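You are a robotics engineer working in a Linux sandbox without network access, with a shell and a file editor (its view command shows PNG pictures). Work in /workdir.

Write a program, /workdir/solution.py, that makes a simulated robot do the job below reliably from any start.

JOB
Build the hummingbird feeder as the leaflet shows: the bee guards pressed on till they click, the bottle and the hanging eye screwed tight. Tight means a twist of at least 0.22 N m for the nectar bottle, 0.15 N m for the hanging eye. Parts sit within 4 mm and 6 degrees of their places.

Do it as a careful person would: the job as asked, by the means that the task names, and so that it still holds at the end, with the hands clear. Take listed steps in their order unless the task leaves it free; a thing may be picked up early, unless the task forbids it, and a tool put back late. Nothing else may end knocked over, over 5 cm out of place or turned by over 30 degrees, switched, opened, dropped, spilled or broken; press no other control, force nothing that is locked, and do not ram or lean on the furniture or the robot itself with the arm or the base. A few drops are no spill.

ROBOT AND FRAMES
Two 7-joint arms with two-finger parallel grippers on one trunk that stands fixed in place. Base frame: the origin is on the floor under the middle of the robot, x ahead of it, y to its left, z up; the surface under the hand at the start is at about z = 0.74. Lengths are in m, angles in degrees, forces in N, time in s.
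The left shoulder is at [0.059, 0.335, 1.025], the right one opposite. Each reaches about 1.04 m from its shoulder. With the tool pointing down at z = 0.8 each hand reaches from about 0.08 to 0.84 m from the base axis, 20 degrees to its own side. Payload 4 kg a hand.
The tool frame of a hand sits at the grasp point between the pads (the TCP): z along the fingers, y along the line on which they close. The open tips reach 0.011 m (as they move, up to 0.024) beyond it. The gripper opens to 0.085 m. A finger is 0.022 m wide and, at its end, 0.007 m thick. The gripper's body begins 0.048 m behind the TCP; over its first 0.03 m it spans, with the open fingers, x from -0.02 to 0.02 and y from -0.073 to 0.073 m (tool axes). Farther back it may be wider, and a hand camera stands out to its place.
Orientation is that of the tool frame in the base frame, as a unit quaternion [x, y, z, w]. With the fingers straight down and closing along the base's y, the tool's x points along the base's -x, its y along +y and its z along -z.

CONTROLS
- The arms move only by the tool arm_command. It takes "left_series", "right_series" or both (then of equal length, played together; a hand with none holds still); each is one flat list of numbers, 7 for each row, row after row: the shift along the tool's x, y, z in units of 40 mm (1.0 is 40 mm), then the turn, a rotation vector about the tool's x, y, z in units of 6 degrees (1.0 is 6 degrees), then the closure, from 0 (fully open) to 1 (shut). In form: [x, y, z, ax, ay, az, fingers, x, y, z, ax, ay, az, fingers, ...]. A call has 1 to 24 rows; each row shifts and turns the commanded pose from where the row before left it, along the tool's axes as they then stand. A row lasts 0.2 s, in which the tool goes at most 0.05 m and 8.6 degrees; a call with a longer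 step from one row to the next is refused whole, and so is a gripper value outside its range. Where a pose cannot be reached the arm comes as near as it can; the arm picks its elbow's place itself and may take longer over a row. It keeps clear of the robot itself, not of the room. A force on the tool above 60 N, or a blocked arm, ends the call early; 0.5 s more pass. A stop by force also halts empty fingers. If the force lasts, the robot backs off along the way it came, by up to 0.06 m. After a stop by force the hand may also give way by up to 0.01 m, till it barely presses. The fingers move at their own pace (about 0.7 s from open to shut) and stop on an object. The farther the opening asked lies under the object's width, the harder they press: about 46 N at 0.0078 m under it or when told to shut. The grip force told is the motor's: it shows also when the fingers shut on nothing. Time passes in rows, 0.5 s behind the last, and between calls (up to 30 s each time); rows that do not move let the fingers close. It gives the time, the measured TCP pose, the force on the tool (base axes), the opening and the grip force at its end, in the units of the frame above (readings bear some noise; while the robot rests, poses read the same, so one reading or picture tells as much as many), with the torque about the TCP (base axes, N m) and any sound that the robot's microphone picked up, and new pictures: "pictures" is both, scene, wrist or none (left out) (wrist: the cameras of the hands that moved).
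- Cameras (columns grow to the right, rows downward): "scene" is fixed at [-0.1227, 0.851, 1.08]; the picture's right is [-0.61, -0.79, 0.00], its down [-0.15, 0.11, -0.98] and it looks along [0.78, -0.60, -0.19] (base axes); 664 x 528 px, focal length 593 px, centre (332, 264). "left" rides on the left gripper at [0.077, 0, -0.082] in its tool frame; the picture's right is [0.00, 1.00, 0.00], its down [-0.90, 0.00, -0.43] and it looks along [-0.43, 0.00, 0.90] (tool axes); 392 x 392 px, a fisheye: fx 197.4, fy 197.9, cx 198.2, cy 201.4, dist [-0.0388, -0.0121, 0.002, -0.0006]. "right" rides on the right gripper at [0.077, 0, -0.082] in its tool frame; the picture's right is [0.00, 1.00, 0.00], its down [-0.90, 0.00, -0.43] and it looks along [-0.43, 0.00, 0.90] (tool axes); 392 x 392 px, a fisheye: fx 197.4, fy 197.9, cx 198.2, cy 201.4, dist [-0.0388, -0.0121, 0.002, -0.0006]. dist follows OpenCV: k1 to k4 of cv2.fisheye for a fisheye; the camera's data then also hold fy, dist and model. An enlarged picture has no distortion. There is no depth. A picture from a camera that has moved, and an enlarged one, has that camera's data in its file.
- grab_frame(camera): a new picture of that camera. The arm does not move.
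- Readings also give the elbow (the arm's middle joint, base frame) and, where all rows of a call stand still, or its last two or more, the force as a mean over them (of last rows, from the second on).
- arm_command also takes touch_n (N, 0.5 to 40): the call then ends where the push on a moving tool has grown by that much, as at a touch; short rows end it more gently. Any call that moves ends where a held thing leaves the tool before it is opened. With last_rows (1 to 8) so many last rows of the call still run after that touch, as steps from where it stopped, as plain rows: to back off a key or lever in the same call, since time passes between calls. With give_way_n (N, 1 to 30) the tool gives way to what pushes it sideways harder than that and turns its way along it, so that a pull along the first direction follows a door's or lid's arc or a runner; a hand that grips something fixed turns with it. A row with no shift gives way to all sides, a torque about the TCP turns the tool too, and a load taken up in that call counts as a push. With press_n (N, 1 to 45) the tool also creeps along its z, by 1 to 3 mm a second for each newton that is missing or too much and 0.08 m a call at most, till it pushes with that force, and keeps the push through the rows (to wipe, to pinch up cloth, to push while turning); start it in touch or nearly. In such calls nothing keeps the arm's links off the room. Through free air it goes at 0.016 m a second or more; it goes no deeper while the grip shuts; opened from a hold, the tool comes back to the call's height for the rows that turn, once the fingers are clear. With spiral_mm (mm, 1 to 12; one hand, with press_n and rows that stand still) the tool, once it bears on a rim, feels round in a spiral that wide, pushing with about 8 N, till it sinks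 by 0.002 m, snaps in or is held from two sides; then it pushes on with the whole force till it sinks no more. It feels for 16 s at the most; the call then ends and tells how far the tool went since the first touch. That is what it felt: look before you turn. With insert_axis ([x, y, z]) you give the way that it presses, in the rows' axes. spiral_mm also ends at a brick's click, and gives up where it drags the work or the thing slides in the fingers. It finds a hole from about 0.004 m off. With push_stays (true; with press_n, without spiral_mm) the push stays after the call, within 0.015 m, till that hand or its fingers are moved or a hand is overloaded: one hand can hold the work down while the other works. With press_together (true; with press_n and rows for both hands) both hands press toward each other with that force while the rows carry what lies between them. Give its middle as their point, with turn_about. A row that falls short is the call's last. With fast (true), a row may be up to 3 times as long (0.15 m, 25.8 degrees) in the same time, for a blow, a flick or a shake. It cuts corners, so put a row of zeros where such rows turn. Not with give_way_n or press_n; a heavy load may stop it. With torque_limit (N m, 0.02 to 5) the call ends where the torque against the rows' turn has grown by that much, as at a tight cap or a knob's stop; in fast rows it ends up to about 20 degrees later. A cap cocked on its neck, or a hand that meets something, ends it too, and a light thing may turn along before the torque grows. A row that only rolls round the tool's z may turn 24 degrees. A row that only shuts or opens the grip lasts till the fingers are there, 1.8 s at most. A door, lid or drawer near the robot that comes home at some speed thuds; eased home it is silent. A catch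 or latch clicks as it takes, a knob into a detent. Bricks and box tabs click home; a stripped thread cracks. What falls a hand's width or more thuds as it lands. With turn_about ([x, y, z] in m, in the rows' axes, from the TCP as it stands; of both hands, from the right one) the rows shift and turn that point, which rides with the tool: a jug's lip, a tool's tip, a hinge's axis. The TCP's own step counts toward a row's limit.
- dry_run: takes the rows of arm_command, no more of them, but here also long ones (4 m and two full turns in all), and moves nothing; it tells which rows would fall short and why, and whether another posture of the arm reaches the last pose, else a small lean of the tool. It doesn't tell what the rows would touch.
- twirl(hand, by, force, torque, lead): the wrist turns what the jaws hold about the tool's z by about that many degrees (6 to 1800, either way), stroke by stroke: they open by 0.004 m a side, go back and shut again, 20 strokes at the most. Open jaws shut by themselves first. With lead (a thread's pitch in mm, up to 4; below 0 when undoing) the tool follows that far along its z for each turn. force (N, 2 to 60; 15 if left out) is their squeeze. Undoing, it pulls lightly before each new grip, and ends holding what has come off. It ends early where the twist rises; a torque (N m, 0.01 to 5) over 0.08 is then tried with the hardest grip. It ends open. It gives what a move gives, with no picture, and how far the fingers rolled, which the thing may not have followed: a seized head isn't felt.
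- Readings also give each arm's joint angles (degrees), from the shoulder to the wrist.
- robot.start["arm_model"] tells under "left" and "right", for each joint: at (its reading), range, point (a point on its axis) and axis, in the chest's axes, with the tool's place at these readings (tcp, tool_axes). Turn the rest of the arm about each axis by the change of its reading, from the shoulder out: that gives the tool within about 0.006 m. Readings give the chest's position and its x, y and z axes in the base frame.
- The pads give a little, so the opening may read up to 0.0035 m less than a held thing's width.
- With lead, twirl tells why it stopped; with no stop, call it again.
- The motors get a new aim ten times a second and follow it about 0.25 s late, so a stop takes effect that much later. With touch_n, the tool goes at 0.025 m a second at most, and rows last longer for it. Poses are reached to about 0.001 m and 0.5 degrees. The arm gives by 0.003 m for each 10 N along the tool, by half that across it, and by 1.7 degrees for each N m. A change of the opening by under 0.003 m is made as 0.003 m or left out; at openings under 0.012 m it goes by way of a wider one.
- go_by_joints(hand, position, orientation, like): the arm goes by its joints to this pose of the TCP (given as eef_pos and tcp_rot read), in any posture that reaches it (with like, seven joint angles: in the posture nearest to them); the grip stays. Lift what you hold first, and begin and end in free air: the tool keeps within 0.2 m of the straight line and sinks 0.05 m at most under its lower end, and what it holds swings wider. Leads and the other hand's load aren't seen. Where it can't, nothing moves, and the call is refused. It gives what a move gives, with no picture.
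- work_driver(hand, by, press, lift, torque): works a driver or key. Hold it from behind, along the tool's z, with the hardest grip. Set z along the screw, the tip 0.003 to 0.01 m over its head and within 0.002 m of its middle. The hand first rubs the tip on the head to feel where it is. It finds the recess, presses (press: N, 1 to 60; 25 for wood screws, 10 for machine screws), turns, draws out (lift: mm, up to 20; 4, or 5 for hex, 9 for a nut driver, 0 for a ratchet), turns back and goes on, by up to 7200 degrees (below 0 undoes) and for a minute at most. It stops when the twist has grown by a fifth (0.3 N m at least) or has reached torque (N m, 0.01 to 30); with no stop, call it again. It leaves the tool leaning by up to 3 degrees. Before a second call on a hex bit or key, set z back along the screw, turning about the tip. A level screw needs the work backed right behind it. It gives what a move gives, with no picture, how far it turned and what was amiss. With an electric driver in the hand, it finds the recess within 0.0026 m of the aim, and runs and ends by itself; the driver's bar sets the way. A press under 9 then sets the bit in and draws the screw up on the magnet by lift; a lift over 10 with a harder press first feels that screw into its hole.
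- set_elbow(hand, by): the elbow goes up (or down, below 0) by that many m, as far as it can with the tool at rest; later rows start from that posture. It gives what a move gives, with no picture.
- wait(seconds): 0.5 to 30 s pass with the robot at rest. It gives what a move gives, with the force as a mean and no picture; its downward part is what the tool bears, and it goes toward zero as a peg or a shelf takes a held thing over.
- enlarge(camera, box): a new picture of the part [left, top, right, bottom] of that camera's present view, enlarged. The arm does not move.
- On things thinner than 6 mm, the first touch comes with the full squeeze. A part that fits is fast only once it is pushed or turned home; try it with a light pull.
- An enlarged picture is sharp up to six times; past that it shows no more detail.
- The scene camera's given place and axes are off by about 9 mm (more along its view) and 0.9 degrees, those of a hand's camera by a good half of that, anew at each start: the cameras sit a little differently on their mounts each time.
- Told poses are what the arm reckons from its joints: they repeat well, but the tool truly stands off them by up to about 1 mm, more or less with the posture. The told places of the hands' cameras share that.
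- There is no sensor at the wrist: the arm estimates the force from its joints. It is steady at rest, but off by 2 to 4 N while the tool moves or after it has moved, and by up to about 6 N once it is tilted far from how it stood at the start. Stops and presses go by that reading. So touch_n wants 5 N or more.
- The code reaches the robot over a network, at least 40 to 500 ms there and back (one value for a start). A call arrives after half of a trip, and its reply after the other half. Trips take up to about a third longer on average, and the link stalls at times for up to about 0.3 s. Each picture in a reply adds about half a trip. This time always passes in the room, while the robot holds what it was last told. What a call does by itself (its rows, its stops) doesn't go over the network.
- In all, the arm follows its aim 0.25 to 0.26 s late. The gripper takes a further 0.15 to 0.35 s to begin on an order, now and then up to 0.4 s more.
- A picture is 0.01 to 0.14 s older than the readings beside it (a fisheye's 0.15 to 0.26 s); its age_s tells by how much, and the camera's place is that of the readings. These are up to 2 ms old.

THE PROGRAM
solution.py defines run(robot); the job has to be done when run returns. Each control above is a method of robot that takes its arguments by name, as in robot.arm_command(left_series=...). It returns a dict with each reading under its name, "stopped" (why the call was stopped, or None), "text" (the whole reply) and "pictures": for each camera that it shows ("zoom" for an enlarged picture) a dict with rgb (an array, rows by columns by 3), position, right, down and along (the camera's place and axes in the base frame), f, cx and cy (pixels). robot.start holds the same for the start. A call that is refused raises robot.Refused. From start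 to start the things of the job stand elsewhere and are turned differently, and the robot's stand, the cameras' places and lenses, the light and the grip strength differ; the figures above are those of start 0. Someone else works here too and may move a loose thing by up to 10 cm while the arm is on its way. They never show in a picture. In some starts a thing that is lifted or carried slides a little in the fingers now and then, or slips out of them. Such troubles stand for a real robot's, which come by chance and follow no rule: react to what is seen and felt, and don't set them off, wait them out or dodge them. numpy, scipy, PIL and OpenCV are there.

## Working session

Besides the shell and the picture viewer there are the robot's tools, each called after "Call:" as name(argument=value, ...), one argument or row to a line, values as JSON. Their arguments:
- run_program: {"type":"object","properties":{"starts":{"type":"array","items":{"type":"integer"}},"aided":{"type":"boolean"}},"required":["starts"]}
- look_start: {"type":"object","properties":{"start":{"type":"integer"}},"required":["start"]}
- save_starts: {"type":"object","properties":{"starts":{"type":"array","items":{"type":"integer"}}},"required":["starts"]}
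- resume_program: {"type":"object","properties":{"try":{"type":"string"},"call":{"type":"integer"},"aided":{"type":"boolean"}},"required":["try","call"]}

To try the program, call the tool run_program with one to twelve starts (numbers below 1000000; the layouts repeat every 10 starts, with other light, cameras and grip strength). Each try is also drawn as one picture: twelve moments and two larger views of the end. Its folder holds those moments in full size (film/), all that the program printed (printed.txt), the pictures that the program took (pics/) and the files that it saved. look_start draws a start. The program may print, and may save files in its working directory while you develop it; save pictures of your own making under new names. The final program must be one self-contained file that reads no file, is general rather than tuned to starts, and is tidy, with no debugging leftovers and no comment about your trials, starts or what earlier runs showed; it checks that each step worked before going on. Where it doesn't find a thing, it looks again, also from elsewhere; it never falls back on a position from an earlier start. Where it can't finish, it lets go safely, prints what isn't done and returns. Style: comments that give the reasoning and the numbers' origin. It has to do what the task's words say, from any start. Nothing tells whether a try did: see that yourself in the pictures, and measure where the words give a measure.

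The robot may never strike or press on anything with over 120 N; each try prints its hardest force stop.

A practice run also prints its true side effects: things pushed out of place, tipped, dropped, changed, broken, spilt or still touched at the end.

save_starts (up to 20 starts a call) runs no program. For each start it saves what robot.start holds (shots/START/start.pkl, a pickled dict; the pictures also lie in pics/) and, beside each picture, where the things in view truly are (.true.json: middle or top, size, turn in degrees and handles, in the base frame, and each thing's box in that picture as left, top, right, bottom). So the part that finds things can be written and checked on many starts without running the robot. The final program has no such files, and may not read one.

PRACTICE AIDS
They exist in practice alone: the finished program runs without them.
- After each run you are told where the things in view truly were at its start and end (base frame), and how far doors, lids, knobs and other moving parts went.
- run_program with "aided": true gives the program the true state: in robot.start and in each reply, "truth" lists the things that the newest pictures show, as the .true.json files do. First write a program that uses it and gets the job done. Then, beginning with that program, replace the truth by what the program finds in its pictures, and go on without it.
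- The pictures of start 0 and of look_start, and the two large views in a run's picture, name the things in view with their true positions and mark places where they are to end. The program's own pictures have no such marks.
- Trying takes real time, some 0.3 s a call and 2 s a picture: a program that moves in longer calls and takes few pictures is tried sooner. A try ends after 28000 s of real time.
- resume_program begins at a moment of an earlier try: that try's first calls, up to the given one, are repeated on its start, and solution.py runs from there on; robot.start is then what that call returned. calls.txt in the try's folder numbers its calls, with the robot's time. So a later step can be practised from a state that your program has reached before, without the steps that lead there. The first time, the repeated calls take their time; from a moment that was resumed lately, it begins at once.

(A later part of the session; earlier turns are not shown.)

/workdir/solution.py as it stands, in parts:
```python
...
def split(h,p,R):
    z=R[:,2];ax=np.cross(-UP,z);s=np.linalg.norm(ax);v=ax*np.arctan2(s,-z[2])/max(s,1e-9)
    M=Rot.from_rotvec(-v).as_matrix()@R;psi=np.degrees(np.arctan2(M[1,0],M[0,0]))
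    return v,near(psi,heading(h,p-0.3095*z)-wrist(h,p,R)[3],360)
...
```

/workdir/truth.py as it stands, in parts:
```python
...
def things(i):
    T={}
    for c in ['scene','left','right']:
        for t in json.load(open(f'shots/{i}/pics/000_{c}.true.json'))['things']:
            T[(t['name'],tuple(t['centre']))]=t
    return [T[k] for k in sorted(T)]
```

View /workdir/start0/pics/000_scene.png

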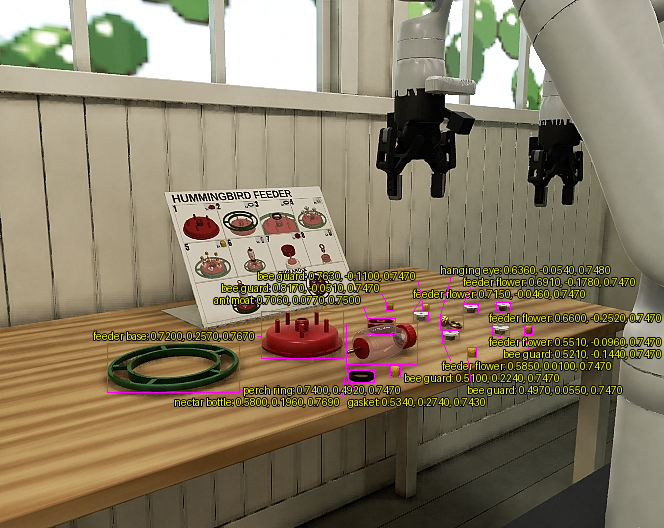

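```bash
cd /workdir && ls runs/004_start2 runs/005_start0 runs/010_start0 | head -250; cat truth.py; cat mont.py
```

```text
runs/004_start2:
001_sv_fish.pkl
001_sv_fish.png
002_sv_one.pkl
002_sv_one.png
003_sv_tile.pkl
003_sv_tile.png
004_sv_tile.pkl
004_sv_tile.png
005_sv_tile.pkl
005_sv_tile.png
006_sv_tile.pkl
006_sv_tile.png
007_sv_fish.pkl
007_sv_fish.png
008_sv_one.pkl
008_sv_one.png
009_sv_tile.pkl
009_sv_tile.png
010_sv_tile.pkl
010_sv_tile.png
011_sv_tile.pkl
011_sv_tile.png
012_sv_tile.pkl
012_sv_tile.png
013_sv_fish.pkl
013_sv_fish.png
014_sv_one.pkl
014_sv_one.png
015_sv_tile.pkl
015_sv_tile.png
016_sv_tile.pkl
016_sv_tile.png
017_sv_tile.pkl
017_sv_tile.png
018_sv_tile.pkl
018_sv_tile.png
019_sv_fish.pkl
019_sv_fish.png
020_sv_one.pkl
020_sv_one.png
021_sv_tile.pkl
021_sv_tile.png
022_sv_tile.pkl
022_sv_tile.png
023_sv_tile.pkl
023_sv_tile.png
024_sv_tile.pkl
024_sv_tile.png
calls.txt
film
film.png
pics
printed.txt
solution.py

runs/005_start0:
001_all.pkl
001_all.png
002_nectar bottle_hover.pkl
002_nectar bottle_hover.png
003_nectar bottle_grip.pkl
003_nectar bottle_grip.png
004_bottle_held.pkl
004_bottle_held.png
005_bottle_upright.pkl
005_bottle_upright.png
006_scene.pkl
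006_scene.png
007_bottle_stands.pkl
007_bottle_stands.png
calls.txt
film
film.png
log.txt
pics
printed.txt
solution.py

runs/010_start0:
001_all.pkl
001_all.png
002_gasket_hover.pkl
002_gasket_hover.png
003_gasket_held.pkl
003_gasket_held.png
004_gasket_over.pkl
004_gasket_over.png
005_gasket_on.pkl
005_gasket_on.png
006_all.pkl
006_all.png
007_nectar bottle_hover.pkl
007_nectar bottle_hover.png
008_nectar bottle_grip.pkl
008_nectar bottle_grip.png
009_bottle_held.pkl
009_bottle_held.png
010_bottle_upright.pkl
010_bottle_upright.png
011_scene.pkl
011_scene.png
012_bottle_stands.pkl
012_bottle_stands.png
013_all.pkl
013_all.png
014_feeder flower_hover.pkl
014_feeder flower_hover.png
015_feeder flower_grip.pkl
015_feeder flower_grip.png
016_flower_held.pkl
016_flower_held.png
017_flower_over.pkl
017_flower_over.png
018_flower_low.pkl
018_flower_low.png
019_flower_on.pkl
019_flower_on.png
020_all.pkl
020_all.png
021_bee guard_hover.pkl
021_bee guard_hover.png
022_bee guard_grip.pkl
022_bee guard_grip.png
023_guard_over.pkl
023_guard_over.png
024_guard_low.pkl
024_guard_low.png
025_guard_pushed.pkl
025_guard_pushed.png
026_guard_on.pkl
026_guard_on.png
027_all.pkl
027_all.png
028_bottle_top.pkl
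028_bottle_top.png
029_bottle_grip.pkl
029_bottle_grip.png
030_bottle_over.pkl
030_bottle_over.png
031_scene.pkl
031_scene.png
032_hold_pre.pkl
032_hold_pre.png
033_hold.pkl
033_hold.png
034_scene.pkl
034_scene.png
035_scene.pkl
035_scene.png
036_scene.pkl
036_scene.png
037_ramp.pkl
037_ramp.png
038_scene.pkl
038_scene.png
calls.txt
film
film.png
log.txt
pics
printed.txt
solution.py
import json,pickle,numpy as np
def things(i):
    T={}
    for c in ['scene','left','right']:
        for t in json.load(open(f'shots/{i}/pics/000_{c}.true.json'))['things']:
            T[(t['name'],tuple(t['centre']))]=t
    return [T[k] for k in sorted(T)]
import sys
from PIL import Image, ImageDraw
def mont(files,out,cols=3,size=None,label=True):
    ims=[Image.open(f).convert('RGB') for f in files]
    if size: ims=[i.resize((int(size),int(size*i.height/i.width)),Image.LANCZOS) for i in ims]
    w=max(i.width for i in ims);h=max(i.height for i in ims)
    rows=(len(ims)+cols-1)//cols
    W=Image.new('RGB',(w*min(cols,len(ims)),h*rows))
    d=ImageDraw.Draw(W)
    for k,i in enumerate(ims):
        W.paste(i,(w*(k%cols),h*(k//cols)))
        if label: d.text((w*(k%cols)+3,h*(k//cols)+3),files[k].split('/')[-1],fill=(0,255,255))
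    W.save(out)
if __name__=='__main__':
    mont(sys.argv[4:],sys.argv[1],int(sys.argv[2]),int(sys.argv[3]) or None)
```

```bash
cd /workdir && python3 mont.py /tmp/m1.png 4 0 runs/004_start2/00[1-6]*.png runs/004_start2/00[78]*.png runs/004_start2/01[3-4]*.png runs/004_start2/019*.png runs/004_start2/020*.png && cd runs/010_start0 && python3 ../../mont.py /tmp/m2.png 5 320 002*.png 003*.png 004*.png 005*.png 007*.png 008*.png 010*.png 012*.png 014*.png 015*.png 017*.png 018*.png 019*.png 021*.png 023*.png 024*.png 025*.png 026*.png 028*.png 030*.png
```

```text
(no output)
```

View /tmp/m1.png

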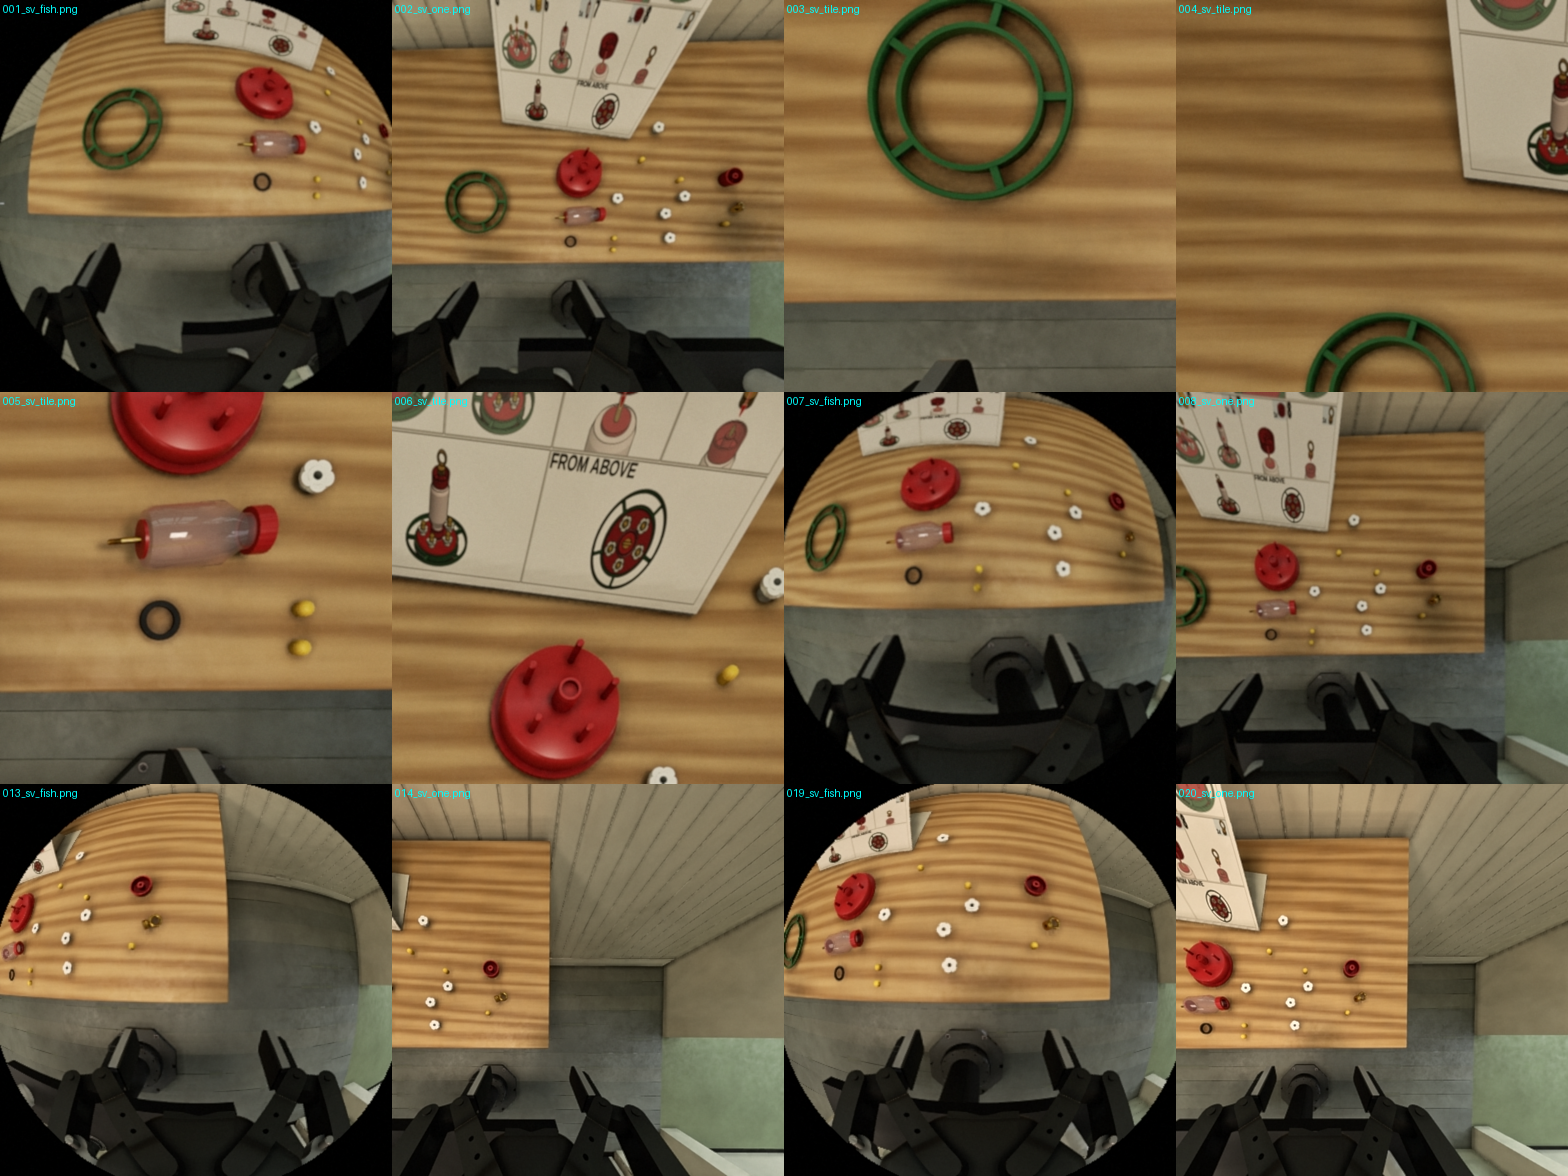

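View /tmp/m2.png

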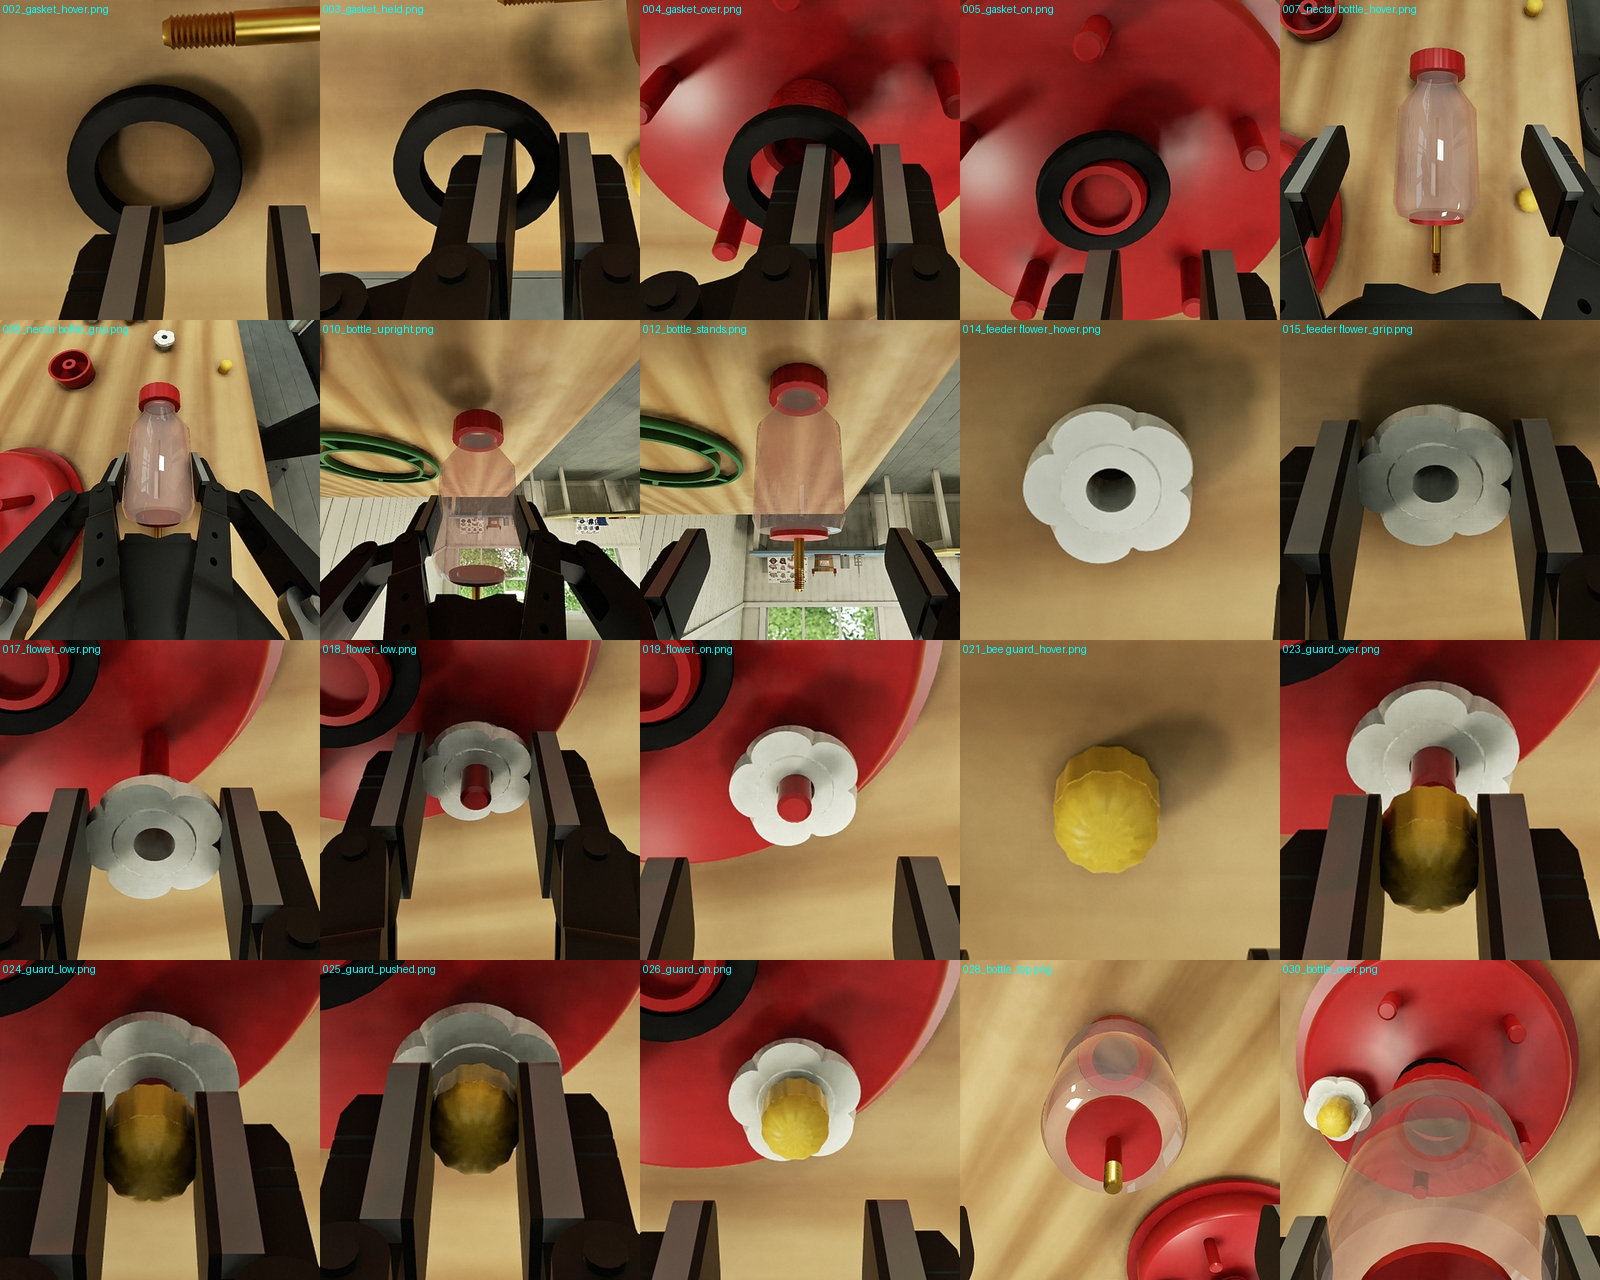

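```bash
cd /workdir && grep -l snap runs/*/log.txt runs/*/printed.txt; for f in $(grep -l snap runs/*/log.txt runs/*/printed.txt); do echo == $f; grep -n -B14 -A6 snap $f | cut -c1-260; done | head -80
```

```text
runs/005_start9/log.txt
== runs/005_start9/log.txt
21-[31.1] grip l p=[0.565,0.0869,0.7673] e=[-1.0,-0.1,-0.2] [0.1,-0.1,0.2] F=[0.0,-0.9,0.1] T=[0.21,0.21,-0.12] w=0.0152 gf=41.4 q7=-27.3  
22-   TRUE bee guard [0.663, -0.094, 0.747] 50.0 0 [0.74, 0.755]
23-   TRUE bee guard [0.826, 0.151, 0.747] -96.0 0 [0.74, 0.755]
24-   TRUE bee guard [0.589, 0.047, 0.747] 92.0 0 [0.74, 0.755]
25-   TRUE bee guard [0.566, 0.087, 0.748] -174.0 0 [0.74, 0.755]
26-   TRUE bee guard [0.576, 0.002, 0.747] -103.0 0 [0.74, 0.755]
27-[32.8] lift l p=[0.5657,0.0867,0.7972] e=[-0.3,-0.3,-0.3] [0.1,-0.1,0.2] F=[-1.0,-0.9,-1.4] T=[0.34,0.24,-0.23] w=0.0152 gf=41.5 q7=-27.2  
28-[35.1] over l p=[0.6755,0.1564,0.8317] e=[-0.3,0.1,0.2] [0.0,0.0,0.0] F=[-0.6,-0.3,1.1] T=[0.2,0.11,-0.2] w=0.0152 gf=41.9 q7=-16.5  
29-post [0.67578522 0.1562514  0.794     ] {'name': 'bee guard', 'centre': [0.676, 0.156, 0.812], 'size': [0.016, 0.016, 0.015], 'yaw': -175.0, 'tilt': 0, 'foot_top_z': [0.805, 0.82]}
30-[37.8] lower l p=[0.6756,0.1561,0.8191] e=[0.0,0.0,0.0] [0.0,0.0,0.0] F=[0.0,-1.0,0.8] T=[0.2,0.42,-0.18] w=0.0152 gf=42.1 q7=-16.5 stopped in row 7 (left hand): the force on the tool changed by as much as was asked; the commanded pose now lies on the row's
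31-{'name': 'bee guard', 'centre': [0.677, 0.156, 0.8], 'size': [0.016, 0.016, 0.015], 'yaw': -175.0, 'tilt': 1, 'foot_top_z': [0.792, 0.807]}
32-[39.5] push l p=[0.6759,0.1559,0.8196] e=[0.3,-0.2,2.5] [0.0,-0.1,0.0] F=[-0.9,-0.4,3.8] T=[0.16,0.44,-0.16] w=0.0152 gf=42.0 q7=-16.5  
33-[40.5] push l p=[0.6759,0.1559,0.8195] e=[0.3,-0.2,4.4] [0.0,-0.1,0.0] F=[-2.3,0.1,6.4] T=[0.18,0.47,-0.16] w=0.0152 gf=42.0 q7=-16.5  
34-[41.6] push l p=[0.6757,0.156,0.8192] e=[0.1,-0.1,6.1] [0.0,-0.2,0.0] F=[-2.2,-0.2,8.0] T=[0.19,0.42,-0.16] w=0.0152 gf=41.6 q7=-16.5  
35:[42.6] push l p=[0.6754,0.1559,0.812] e=[-0.2,-0.2,0.9] [0.0,-0.2,0.0] F=[0.2,-0.1,2.6] T=[0.07,0.39,-0.12] w=0.0152 gf=41.5 q7=-16.5  ['heard: snap']
36-[43.6] push l p=[0.6754,0.1559,0.8119] e=[-0.2,-0.2,2.8] [0.0,-0.2,0.0] F=[-1.0,0.3,5.0] T=[0.07,0.42,-0.11] w=0.0152 gf=41.9 q7=-16.5  
37-[44.6] push l p=[0.6754,0.1559,0.8119] e=[-0.2,-0.2,4.8] [0.0,-0.2,0.0] F=[-2.1,0.6,7.8] T=[0.09,0.46,-0.11] w=0.0152 gf=41.6 q7=-16.5  
38-[45.7] push l p=[0.6755,0.1558,0.8119] e=[-0.1,-0.3,6.8] [0.0,-0.2,0.0] F=[-3.3,1.1,11.0] T=[0.09,0.5,-0.11] w=0.0152 gf=41.8 q7=-16.5  
39-[46.7] push l p=[0.6756,0.1558,0.8119] e=[0.0,-0.3,8.8] [0.0,-0.2,0.1] F=[-4.3,1.5,13.1] T=[0.08,0.52,-0.1] w=0.0152 gf=41.4 q7=-16.5  
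40-[47.7] push l p=[0.6758,0.1557,0.8119] e=[0.2,-0.4,10.8] [0.0,-0.2,0.1] F=[-5.5,1.8,16.0] T=[0.1,0.55,-0.1] w=0.0152 gf=41.8 q7=-16.5  
41-{'name': 'bee guard', 'centre': [0.677, 0.156, 0.792], 'size': [0.016, 0.016, 0.015], 'yaw': -175.0, 'tilt': 1, 'foot_top_z': [0.785, 0.8]}
```

```bash
cd /workdir && for s in 0 20; do echo == $s; grep -n -A16 "^post.*bee guard" runs/010_start$s/log.txt | cut -c1-240; done
```

```text
== 0
67:post [0.68326277 0.23231651 0.794     ] {'name': 'bee guard', 'centre': [0.684, 0.233, 0.811], 'size': [0.016, 0.016, 0.015], 'yaw': 60.0, 'tilt': 0, 'foot_top_z': [0.804, 0.819]}
68-[83.1] lower l p=[0.683,0.2321,0.8195] e=[0.0,0.0,0.0] [0.0,0.0,0.0] F=[-0.7,-0.5,1.0] T=[0.06,-0.25,0.04] w=0.0156 gf=46.0 q7=-8.4 stopped in row 6 (left hand): the force on the tool changed by as much as was asked; the commanded pose n
69-{'name': 'bee guard', 'centre': [0.684, 0.232, 0.799], 'size': [0.016, 0.016, 0.015], 'yaw': 60.0, 'tilt': 0, 'foot_top_z': [0.792, 0.807]}
70-[84.4] push l p=[0.6833,0.2319,0.82] e=[0.3,-0.2,2.5] [-0.1,0.0,0.0] F=[-1.7,-0.4,3.4] T=[0.05,-0.18,0.05] w=0.0156 gf=45.7 q7=-8.4  
71-[85.3] push l p=[0.6833,0.2319,0.8199] e=[0.3,-0.2,4.4] [0.0,0.0,0.0] F=[-3.1,0.0,6.5] T=[0.06,-0.15,0.05] w=0.0156 gf=45.8 q7=-8.4  
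72-[86.2] push l p=[0.6834,0.2319,0.8199] e=[0.4,-0.2,6.4] [0.0,-0.0,0.1] F=[-4.1,0.1,9.2] T=[0.1,-0.13,0.06] w=0.0156 gf=45.5 q7=-8.4  
73-[87.1] push l p=[0.6835,0.2318,0.8199] e=[0.5,-0.3,8.4] [0.0,-0.0,0.1] F=[-5.2,0.3,12.3] T=[0.11,-0.09,0.04] w=0.0156 gf=45.5 q7=-8.4  
74-[88.0] push l p=[0.684,0.2319,0.8194] e=[1.0,-0.3,9.9] [0.0,-0.1,0.1] F=[-5.6,0.6,13.9] T=[0.11,-0.1,0.02] w=0.0156 gf=46.0 q7=-8.4  
75-[88.9] push l p=[0.6851,0.232,0.8179] e=[2.1,-0.2,10.4] [-0.1,-0.3,-0.0] F=[-4.1,0.3,13.1] T=[0.12,-0.3,0.01] w=0.0153 gf=45.9 q7=-8.3  
76-[89.8] push l p=[0.6848,0.232,0.8147] e=[1.9,-0.2,9.2] [-0.1,-0.3,0.1] F=[-5.2,1.3,13.9] T=[0.12,-0.32,0.03] w=0.0153 gf=46.2 q7=-8.4  
77-[90.6] push l p=[0.6848,0.2319,0.8147] e=[1.9,-0.3,11.2] [-0.1,-0.6,0.1] F=[-4.9,0.8,16.1] T=[0.14,-0.35,0.04] w=0.0153 gf=45.8 q7=-8.4  
78-[91.5] push l p=[0.6849,0.2319,0.8146] e=[2.0,-0.3,13.1] [-0.1,-0.6,0.1] F=[-6.0,0.9,19.0] T=[0.14,-0.33,0.04] w=0.0153 gf=46.1 q7=-8.4  
79-{'name': 'bee guard', 'centre': [0.686, 0.232, 0.796], 'size': [0.016, 0.016, 0.015], 'yaw': 66.0, 'tilt': 15, 'foot_top_z': [0.786, 0.806]}
80-[92.8] relax l p=[0.6851,0.232,0.8147] e=[0.2,0.1,0.1] [-0.2,-0.2,0.1] F=[-2.2,0.4,1.4] T=[0.17,-0.48,0.06] w=0.0153 gf=45.4 q7=-8.2  
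81-[94.1] grip l p=[0.6851,0.232,0.8147] e=[0.2,0.1,0.1] [-0.2,-0.2,0.1] F=[-1.9,0.2,1.3] T=[0.12,-0.45,0.03] w=0.0252 gf=0.1 q7=-8.2  
82-[95.7] up l p=[0.6837,0.2326,0.8607] e=[0.4,0.3,-0.8] [-0.2,-0.2,0.1] F=[-0.6,0.0,1.1] T=[0.05,-0.27,0.07] w=0.0252 gf=0.0 q7=-8.2  
83-{'name': 'bee guard', 'centre': [0.685, 0.232, 0.793], 'size': [0.016, 0.016, 0.015], 'yaw': 60.0, 'tilt': 0, 'foot_top_z': [0.786, 0.801]}
== 20
67:post [0.68178522 0.22996188 0.794     ] {'name': 'bee guard', 'centre': [0.681, 0.23, 0.812], 'size': [0.016, 0.016, 0.015], 'yaw': 60.0, 'tilt': 0, 'foot_top_z': [0.804, 0.819]}
68-[82.7] lower l p=[0.682,0.2305,0.8134] e=[0.0,0.0,0.0] [0.0,0.0,0.0] F=[-0.7,-0.2,1.0] T=[0.04,0.03,0.03] w=0.0157 gf=44.0 q7=-8.0 stopped in row 7 (left hand): the force on the tool changed by as much as was asked; the commanded pose no
69-{'name': 'bee guard', 'centre': [0.681, 0.231, 0.793], 'size': [0.016, 0.016, 0.015], 'yaw': 60.0, 'tilt': 0, 'foot_top_z': [0.786, 0.801]}
70-[84.0] push l p=[0.6822,0.2305,0.8134] e=[0.2,0.0,2.0] [-0.0,-0.1,0.0] F=[-1.5,-0.2,3.4] T=[0.07,0.05,0.02] w=0.0157 gf=43.8 q7=-8.0  
71-[84.9] push l p=[0.6825,0.2303,0.8133] e=[0.5,-0.2,3.9] [0.1,-0.2,-0.0] F=[-1.5,0.6,5.9] T=[0.07,0.12,0.02] w=0.0157 gf=44.1 q7=-8.1  
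72-[85.8] push l p=[0.6828,0.2299,0.8131] e=[0.8,-0.6,5.7] [-0.0,-0.1,0.0] F=[-4.3,0.4,9.2] T=[0.09,0.19,0.02] w=0.0157 gf=44.0 q7=-8.1  
73-[86.6] push l p=[0.6829,0.2298,0.813] e=[0.9,-0.7,7.6] [-0.0,-0.1,0.0] F=[-5.5,0.6,12.0] T=[0.08,0.21,0.03] w=0.0157 gf=43.7 q7=-8.1  
74-[87.5] push l p=[0.6831,0.2297,0.813] e=[1.1,-0.8,9.6] [0.1,-0.2,-0.0] F=[-5.5,1.4,14.6] T=[0.1,0.21,0.02] w=0.0157 gf=43.8 q7=-8.1  
75-[88.5] push l p=[0.6832,0.2296,0.813] e=[1.2,-0.9,11.6] [-0.0,-0.5,0.0] F=[-5.0,1.0,16.7] T=[0.1,0.24,0.02] w=0.0157 gf=44.1 q7=-8.1  
76-[89.4] push l p=[0.6833,0.2296,0.8129] e=[1.4,-0.9,13.5] [-0.0,-0.5,0.0] F=[-6.3,1.3,19.6] T=[0.07,0.24,0.03] w=0.0157 gf=43.9 q7=-8.1  
77-[90.2] push l p=[0.6833,0.2297,0.813] e=[1.4,-0.8,15.6] [-0.0,-0.5,0.0] F=[-7.4,1.4,22.5] T=[0.1,0.29,0.03] w=0.0157 gf=43.9 q7=-8.1  
78-[91.1] push l p=[0.6836,0.2296,0.8129] e=[1.7,-0.9,17.5] [-0.0,-0.6,0.0] F=[-8.7,1.7,25.5] T=[0.1,0.3,0.02] w=0.0157 gf=43.8 q7=-8.1  
79-{'name': 'bee guard', 'centre': [0.683, 0.23, 0.793], 'size': [0.016, 0.016, 0.015], 'yaw': 60.0, 'tilt': 0, 'foot_top_z': [0.786, 0.801]}
80-[92.4] relax l p=[0.6834,0.2293,0.8132] e=[-0.2,-0.3,0.3] [-0.0,-0.3,-0.1] F=[-1.1,0.7,1.9] T=[-0.03,-0.1,0.08] w=0.0157 gf=43.6 q7=-8.2  
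81-[93.7] grip l p=[0.6834,0.2292,0.812] e=[-0.2,-0.4,-0.9] [-0.0,-0.3,0.3] F=[0.2,0.1,-0.5] T=[0.02,0.1,0.04] w=0.0243 gf=0.1 q7=-8.6  
82-[94.8] up l p=[0.6817,0.2293,0.8615] e=[-0.1,-0.7,0.0] [-0.0,-0.3,0.3] F=[-2.0,0.1,-1.7] T=[0.02,-0.36,0.01] w=0.0243 gf=0.0 q7=-8.7  
83-{'name': 'bee guard', 'centre': [0.683, 0.229, 0.793], 'size': [0.016, 0.016, 0.015], 'yaw': 60.0, 'tilt': 0, 'foot_top_z': [0.786, 0.801]}
```

```bash
cd /workdir && grep -l twirl dev/*.py runs/*/solution.py; cat dev/probe2.py | head -70; python3 -c "
from truth import *
import numpy as np
for i in range(10):
    T=things(i)
    print(i,' '.join('%s(%.2f,%.2f)'%(t['name'].split()[-1][:3],t['centre'][0],t['centre'][1])+('%d'%t['yaw'] if t['name'].split()[-1] in('bottle','eye') else '') for t in T))
"
```

```text
dev/exp2.py
dev/exp3.py
runs/006_start0/solution.py
runs/006_start10/solution.py
runs/006_start20/solution.py
runs/007_start0/solution.py
runs/007_start10/solution.py
runs/007_start20/solution.py
runs/007_start30/solution.py
def run(robot):
    b=B(robot);print('t0',time.time())
    for h,ys in (('left',(0.42,0.14)),('right',(-0.36,-0.1))):
        b.home(h,[0.46,ys[0],1.04],aim(0,25),[0,10,0,90,0,55,0])
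        for y in ys:
            if y!=ys[0]: b.move(h,([0.46,y,1.04],aim(0,25)))
            b.fish(h,'sv_fish')
            b.tile(h,0,-0.5,0.75,'sv_one')
            for u in (-0.38,0.38):
                for v in (-0.15,-0.9): b.tile(h,u,v,0.42,'sv_tile')
        b.move(h,([0.46,ys[0],1.04],aim(0,25)))
    print('t1',time.time(),b.r['clock'])
0 moa(0.71,0.08) gua(0.50,0.06) gua(0.51,0.22) gua(0.52,-0.14) gua(0.76,-0.11) gua(0.82,-0.05) bas(0.72,0.26) flo(0.55,-0.10) flo(0.58,0.01) flo(0.66,-0.25) flo(0.69,-0.18) flo(0.71,-0.05) gas(0.53,0.27) eye(0.64,-0.05)-54 bot(0.58,0.20)-86 rin(0.74,0.49)
1 moa(0.70,-0.20) gua(0.64,-0.23) gua(0.72,-0.14) gua(0.72,-0.08) gua(0.76,-0.08) gua(0.81,0.18) bas(0.63,0.24) flo(0.55,-0.00) flo(0.56,-0.12) flo(0.61,-0.27) flo(0.70,0.11) flo(0.71,-0.27) gas(0.59,0.12) eye(0.61,0.00)84 bot(0.84,0.01)-118 rin(0.69,0.50)
2 moa(0.73,-0.22) gua(0.50,0.15) gua(0.54,0.14) gua(0.58,-0.21) gua(0.73,-0.07) gua(0.79,0.05) bas(0.75,0.26) flo(0.54,-0.03) flo(0.62,-0.02) flo(0.67,0.14) flo(0.67,-0.08) flo(0.89,0.01) gas(0.53,0.28) eye(0.64,-0.26)25 bot(0.61,0.27)-86 rin(0.66,0.59)
3 moa(0.56,0.09) gua(0.48,0.33) gua(0.53,-0.10) gua(0.60,-0.25) gua(0.60,-0.18) gua(0.73,-0.16) bas(0.75,0.21) flo(0.52,-0.29) flo(0.56,0.27) flo(0.64,0.10) flo(0.74,-0.10) flo(0.80,-0.20) gas(0.59,0.21) eye(0.67,-0.13)82 bot(0.77,0.03)71 rin(0.61,0.48)
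4 moa(0.65,-0.07) gua(0.60,0.23) gua(0.69,0.08) gua(0.72,-0.07) gua(0.79,-0.06) gua(0.86,-0.05) bas(0.76,0.24) flo(0.52,-0.12) flo(0.54,0.25) flo(0.61,0.06) flo(0.69,0.01) flo(0.75,0.08) gas(0.50,0.44) eye(0.55,0.03)69 bot(0.48,0.15)6 rin(0.70,0.55)
5 moa(0.54,-0.15) gua(0.51,-0.30) gua(0.60,-0.09) gua(0.67,-0.01) gua(0.72,-0.13) gua(0.80,0.12) bas(0.69,0.28) flo(0.51,0.28) flo(0.54,0.19) flo(0.57,-0.25) flo(0.57,0.07) flo(0.68,-0.28) gas(0.53,0.35) eye(0.83,-0.11)10 bot(0.69,0.09)-33 rin(0.70,0.53)
6 moa(0.54,0.05) gua(0.56,-0.14) gua(0.66,-0.01) gua(0.66,-0.23) gua(0.69,0.02) gua(0.70,-0.23) bas(0.67,0.13) flo(0.53,-0.21) flo(0.55,-0.31) flo(0.63,-0.39) flo(0.77,-0.17) flo(0.93,-0.19) gas(0.55,0.28) eye(0.75,-0.07)42 bot(0.53,-0.04)-174 rin(0.70,0.50)
7 moa(0.66,-0.10) gua(0.55,-0.08) gua(0.58,-0.03) gua(0.59,0.24) gua(0.66,-0.20) gua(0.72,-0.08) bas(0.75,0.14) flo(0.53,0.07) flo(0.59,-0.18) flo(0.60,0.06) flo(0.65,-0.28) flo(0.82,-0.00) gas(0.57,0.15) eye(0.72,-0.00)26 bot(0.76,-0.29)107 rin(0.69,0.42)
8 moa(0.58,-0.17) gua(0.51,-0.21) gua(0.56,-0.30) gua(0.64,-0.26) gua(0.72,-0.25) gua(0.81,-0.33) bas(0.71,0.18) flo(0.54,0.12) flo(0.57,0.05) flo(0.65,-0.41) flo(0.76,-0.17) flo(0.88,-0.25) gas(0.55,0.39) eye(0.69,-0.17)-79 bot(0.75,-0.00)-42 rin(0.72,0.41)
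9 moa(0.53,0.20) gua(0.57,0.09) gua(0.58,0.00) gua(0.59,0.05) gua(0.66,-0.09) gua(0.83,0.15) bas(0.69,0.20) flo(0.52,0.12) flo(0.57,-0.07) flo(0.57,-0.31) flo(0.69,-0.20) flo(0.85,-0.00) gas(0.53,0.45) eye(0.51,-0.04)137 bot(0.73,0.04)20 rin(0.74,0.45)
```

```bash
cd /workdir && grep -n twirl dev/exp2.py dev/exp3.py | cut -c1-260; grep -h -i "twirl" runs/00[67]_*/log.txt | cut -c1-420 | head -20
```

```text
dev/exp2.py:38:            r=b.call('twirl',hand=h,by=1080,force=30,torque=0.3,lead=3);b.cmd[h]=b.pose(h);b.tell(h,'twirl');b.zoom('scene',b.find('feeder base')['centre']+UP*0.05,0.08,'scene');b.show('nectar bottle','feeder base')
dev/exp3.py:14:            r=b.call('twirl',hand=h,by=1080,force=30,torque=0.3,lead=3);b.cmd[h]=b.pose(h);b.tell(h,'twirl');b.zoom('scene',b.find('feeder base')['centre']+UP*0.05,0.08,'scene');b.show('nectar bottle','feeder base')
[67.3] twirl l p=[0.7433,0.2048,0.9312] e=[0.0,0.0,0.0] [0.0,0.0,0.0] F=[0.2,-0.7,0.2] T=[0.17,0.04,0.15] w=0.0 gf=37.0 q7=171.9 the jaws are shut, and hold nothing ['fingers rolled: 0.0', 'strokes: 0', 'stopped: the jaws are shut, and hold nothing']
[125.1] twirl l p=[0.7221,0.2605,0.8798] e=[0.0,0.0,0.0] [0.0,0.0,0.0] F=[-1.4,-0.4,0.4] T=[-0.02,-0.37,-0.12] w=0.0717 gf=0.1 q7=155.3  ['fingers rolled: 890.0', 'strokes: 6']
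[187.4] twirl l p=[0.7247,0.2624,0.8805] e=[0.0,0.0,0.0] [0.0,0.0,0.0] F=[0.1,1.3,1.5] T=[-0.14,-0.14,-0.03] w=0.0717 gf=0.0 q7=155.7  ['fingers rolled: 720.0', 'strokes: 5']
[249.4] twirl l p=[0.7246,0.2614,0.8816] e=[0.0,0.0,0.0] [0.0,0.0,0.0] F=[-1.8,-1.9,0.6] T=[0.36,-0.45,-0.02] w=0.0717 gf=0.0 q7=155.9  ['fingers rolled: 720.0', 'strokes: 5']
```

```bash
cd /workdir && ls runs/002_start6 pics; python3 -c "
from PIL import Image
import glob
f=glob.glob('runs/002_start6/*leaf_f*.png')[0];i=Image.open(f);print(i.size);i.resize((1000,int(1000*i.height/i.width)),Image.LANCZOS).save('/tmp/l.png')"; cat dev/probe1.py | tail -30
```

```text
pics:
a.png
b.png
scenes.png
wrists.png

runs/002_start6:
base.png
bottle.png
calls.txt
eye.png
film
film.png
flower.png
guard.png
leaf_a.png
leaf_all.png
leaf_b.png
leaf_c.png
leaf_d.png
leaf_e.png
leaf_f.png
pics
printed.txt
ring.png
solution.py
(664, 528)
        rows=[]
        for i in range(n):
            Ri=R0@Rot.from_rotvec(rv*i/n).as_matrix()
            rows.append(list(Ri.T@(p1-p0)/n/0.04)+list(np.degrees(rv)/n/6)+[g])
        for i in range(0,n,24):
            r=call('arm_command',**{h+'_series':[float(x) for x in np.ravel(rows[i:i+24])]},**k)
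        p,R=pose(h)
        print('  err mm',np.round((p-p1)*1000,2),'deg',np.round(np.degrees(Rot.from_matrix(R1.T@R).as_rotvec()),2),r[h+'_joint angles'],r[h+'_wrist_force'],r[h+'_torque'],r[h+'_opening'])
        return r
    D=np.diag([-1.,1,-1])
    def Rz(a): return Rot.from_euler('z',a,degrees=True).as_matrix()
    h='left'
    r=move(h,np.array([0.55,0.25,1.0]),Rz(20)@D);print(r['text'])
    r=move(h,np.array([0.55,0.25,1.0]),Rz(0)@D)
    r=call('arm_command',left_series=[0,0,0,0,0,0,0]);print(pose(h)[0])
    r=call('arm_command',left_series=[0,0,0,0,0,0,0]);print(pose(h)[0])
    r=call('dry_run',left_series=[0,0,0,0,0,-30,0]);print(r)
    r=call('dry_run',left_series=[0,0,0,0,0,30,0]);print(r)
    r=call('dry_run',left_series=[-7,0,0,0,0,0,0]);print(r)
    r=move(h,np.array([0.55,0.25,1.0]),Rz(90)@D)
    r=move(h,np.array([0.55,0.25,1.0]),Rz(0)@D)
    r=move(h,np.array([0.72,0.257,0.86]),Rz(0)@D,pictures='wrist')
    pickle.dump(r,open('r1.pkl','wb'))
    for i,b in enumerate([[0,0,392,392],[100,100,300,300],[160,230,240,310],[165,170,231,236]]):
        r=call('enlarge',camera='left',box=b);p=r['pictures']['zoom'];print(r['text'],{a:(b if a!='rgb' else b.shape) for a,b in p.items()},r.keys())
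        Image.fromarray(p['rgb']).save(f'z{i}.png')
    r=call('grab_frame',camera='left');print(r['text'],r.keys());Image.fromarray(r['pictures']['left']['rgb']).save('g.png')
    for g in [0.2,0.4,0.6,0.8,0.9,1.0,0.5,0]:
        r=call('arm_command',left_series=[0,0,0,0,0,0,g]);print(g,r['left_opening'],r['left_finger_force'])
    r=call('wait',seconds=10);print(r['text'])
```

View /tmp/l.png

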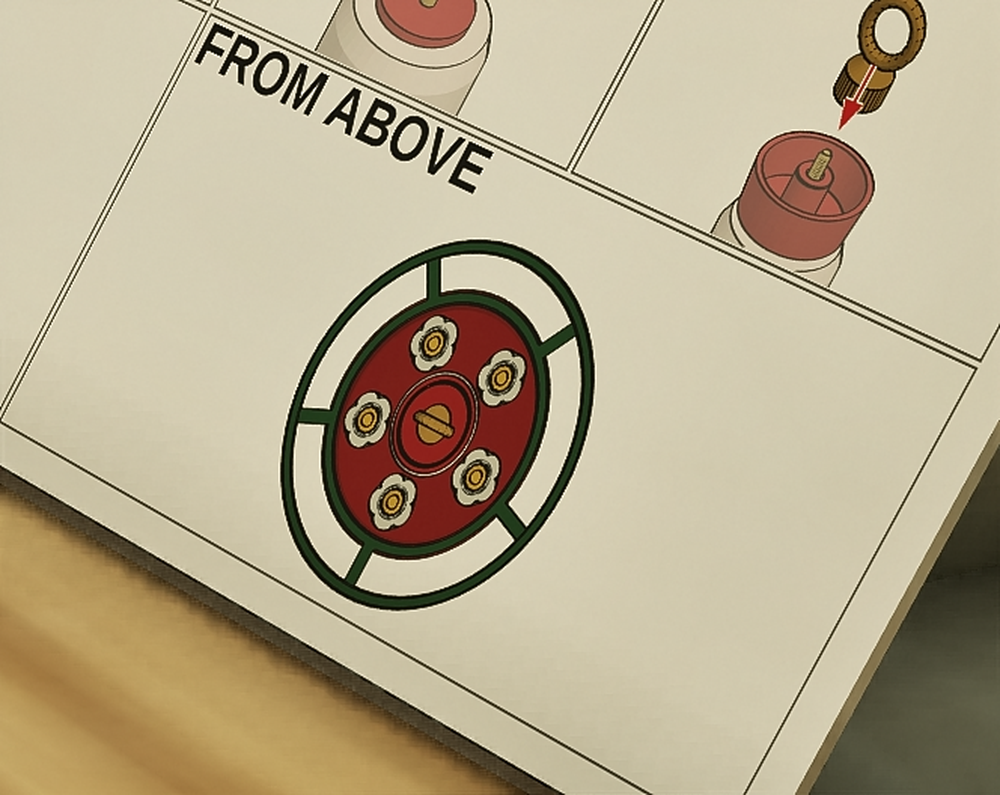

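```bash
cd /workdir && python3 -c "
import cv2,numpy as np
im=cv2.imread('runs/002_start6/leaf_f.png');s=664/1000
# spoke outer ends -> regular pentagon
src=np.float32([[433,256],[577,329],[525,537],[351,586],[298,414]])*s
a=np.radians(90-72*np.arange(5));dst=np.float32(np.c_[500+460*np.cos(a),500-460*np.sin(a)])
H,_=cv2.findHomography(src,dst);cv2.imwrite('/tmp/l.png',cv2.warpPerspective(im,H,(1000,1000),flags=cv2.INTER_CUBIC))"
```

```text
(no output)
```

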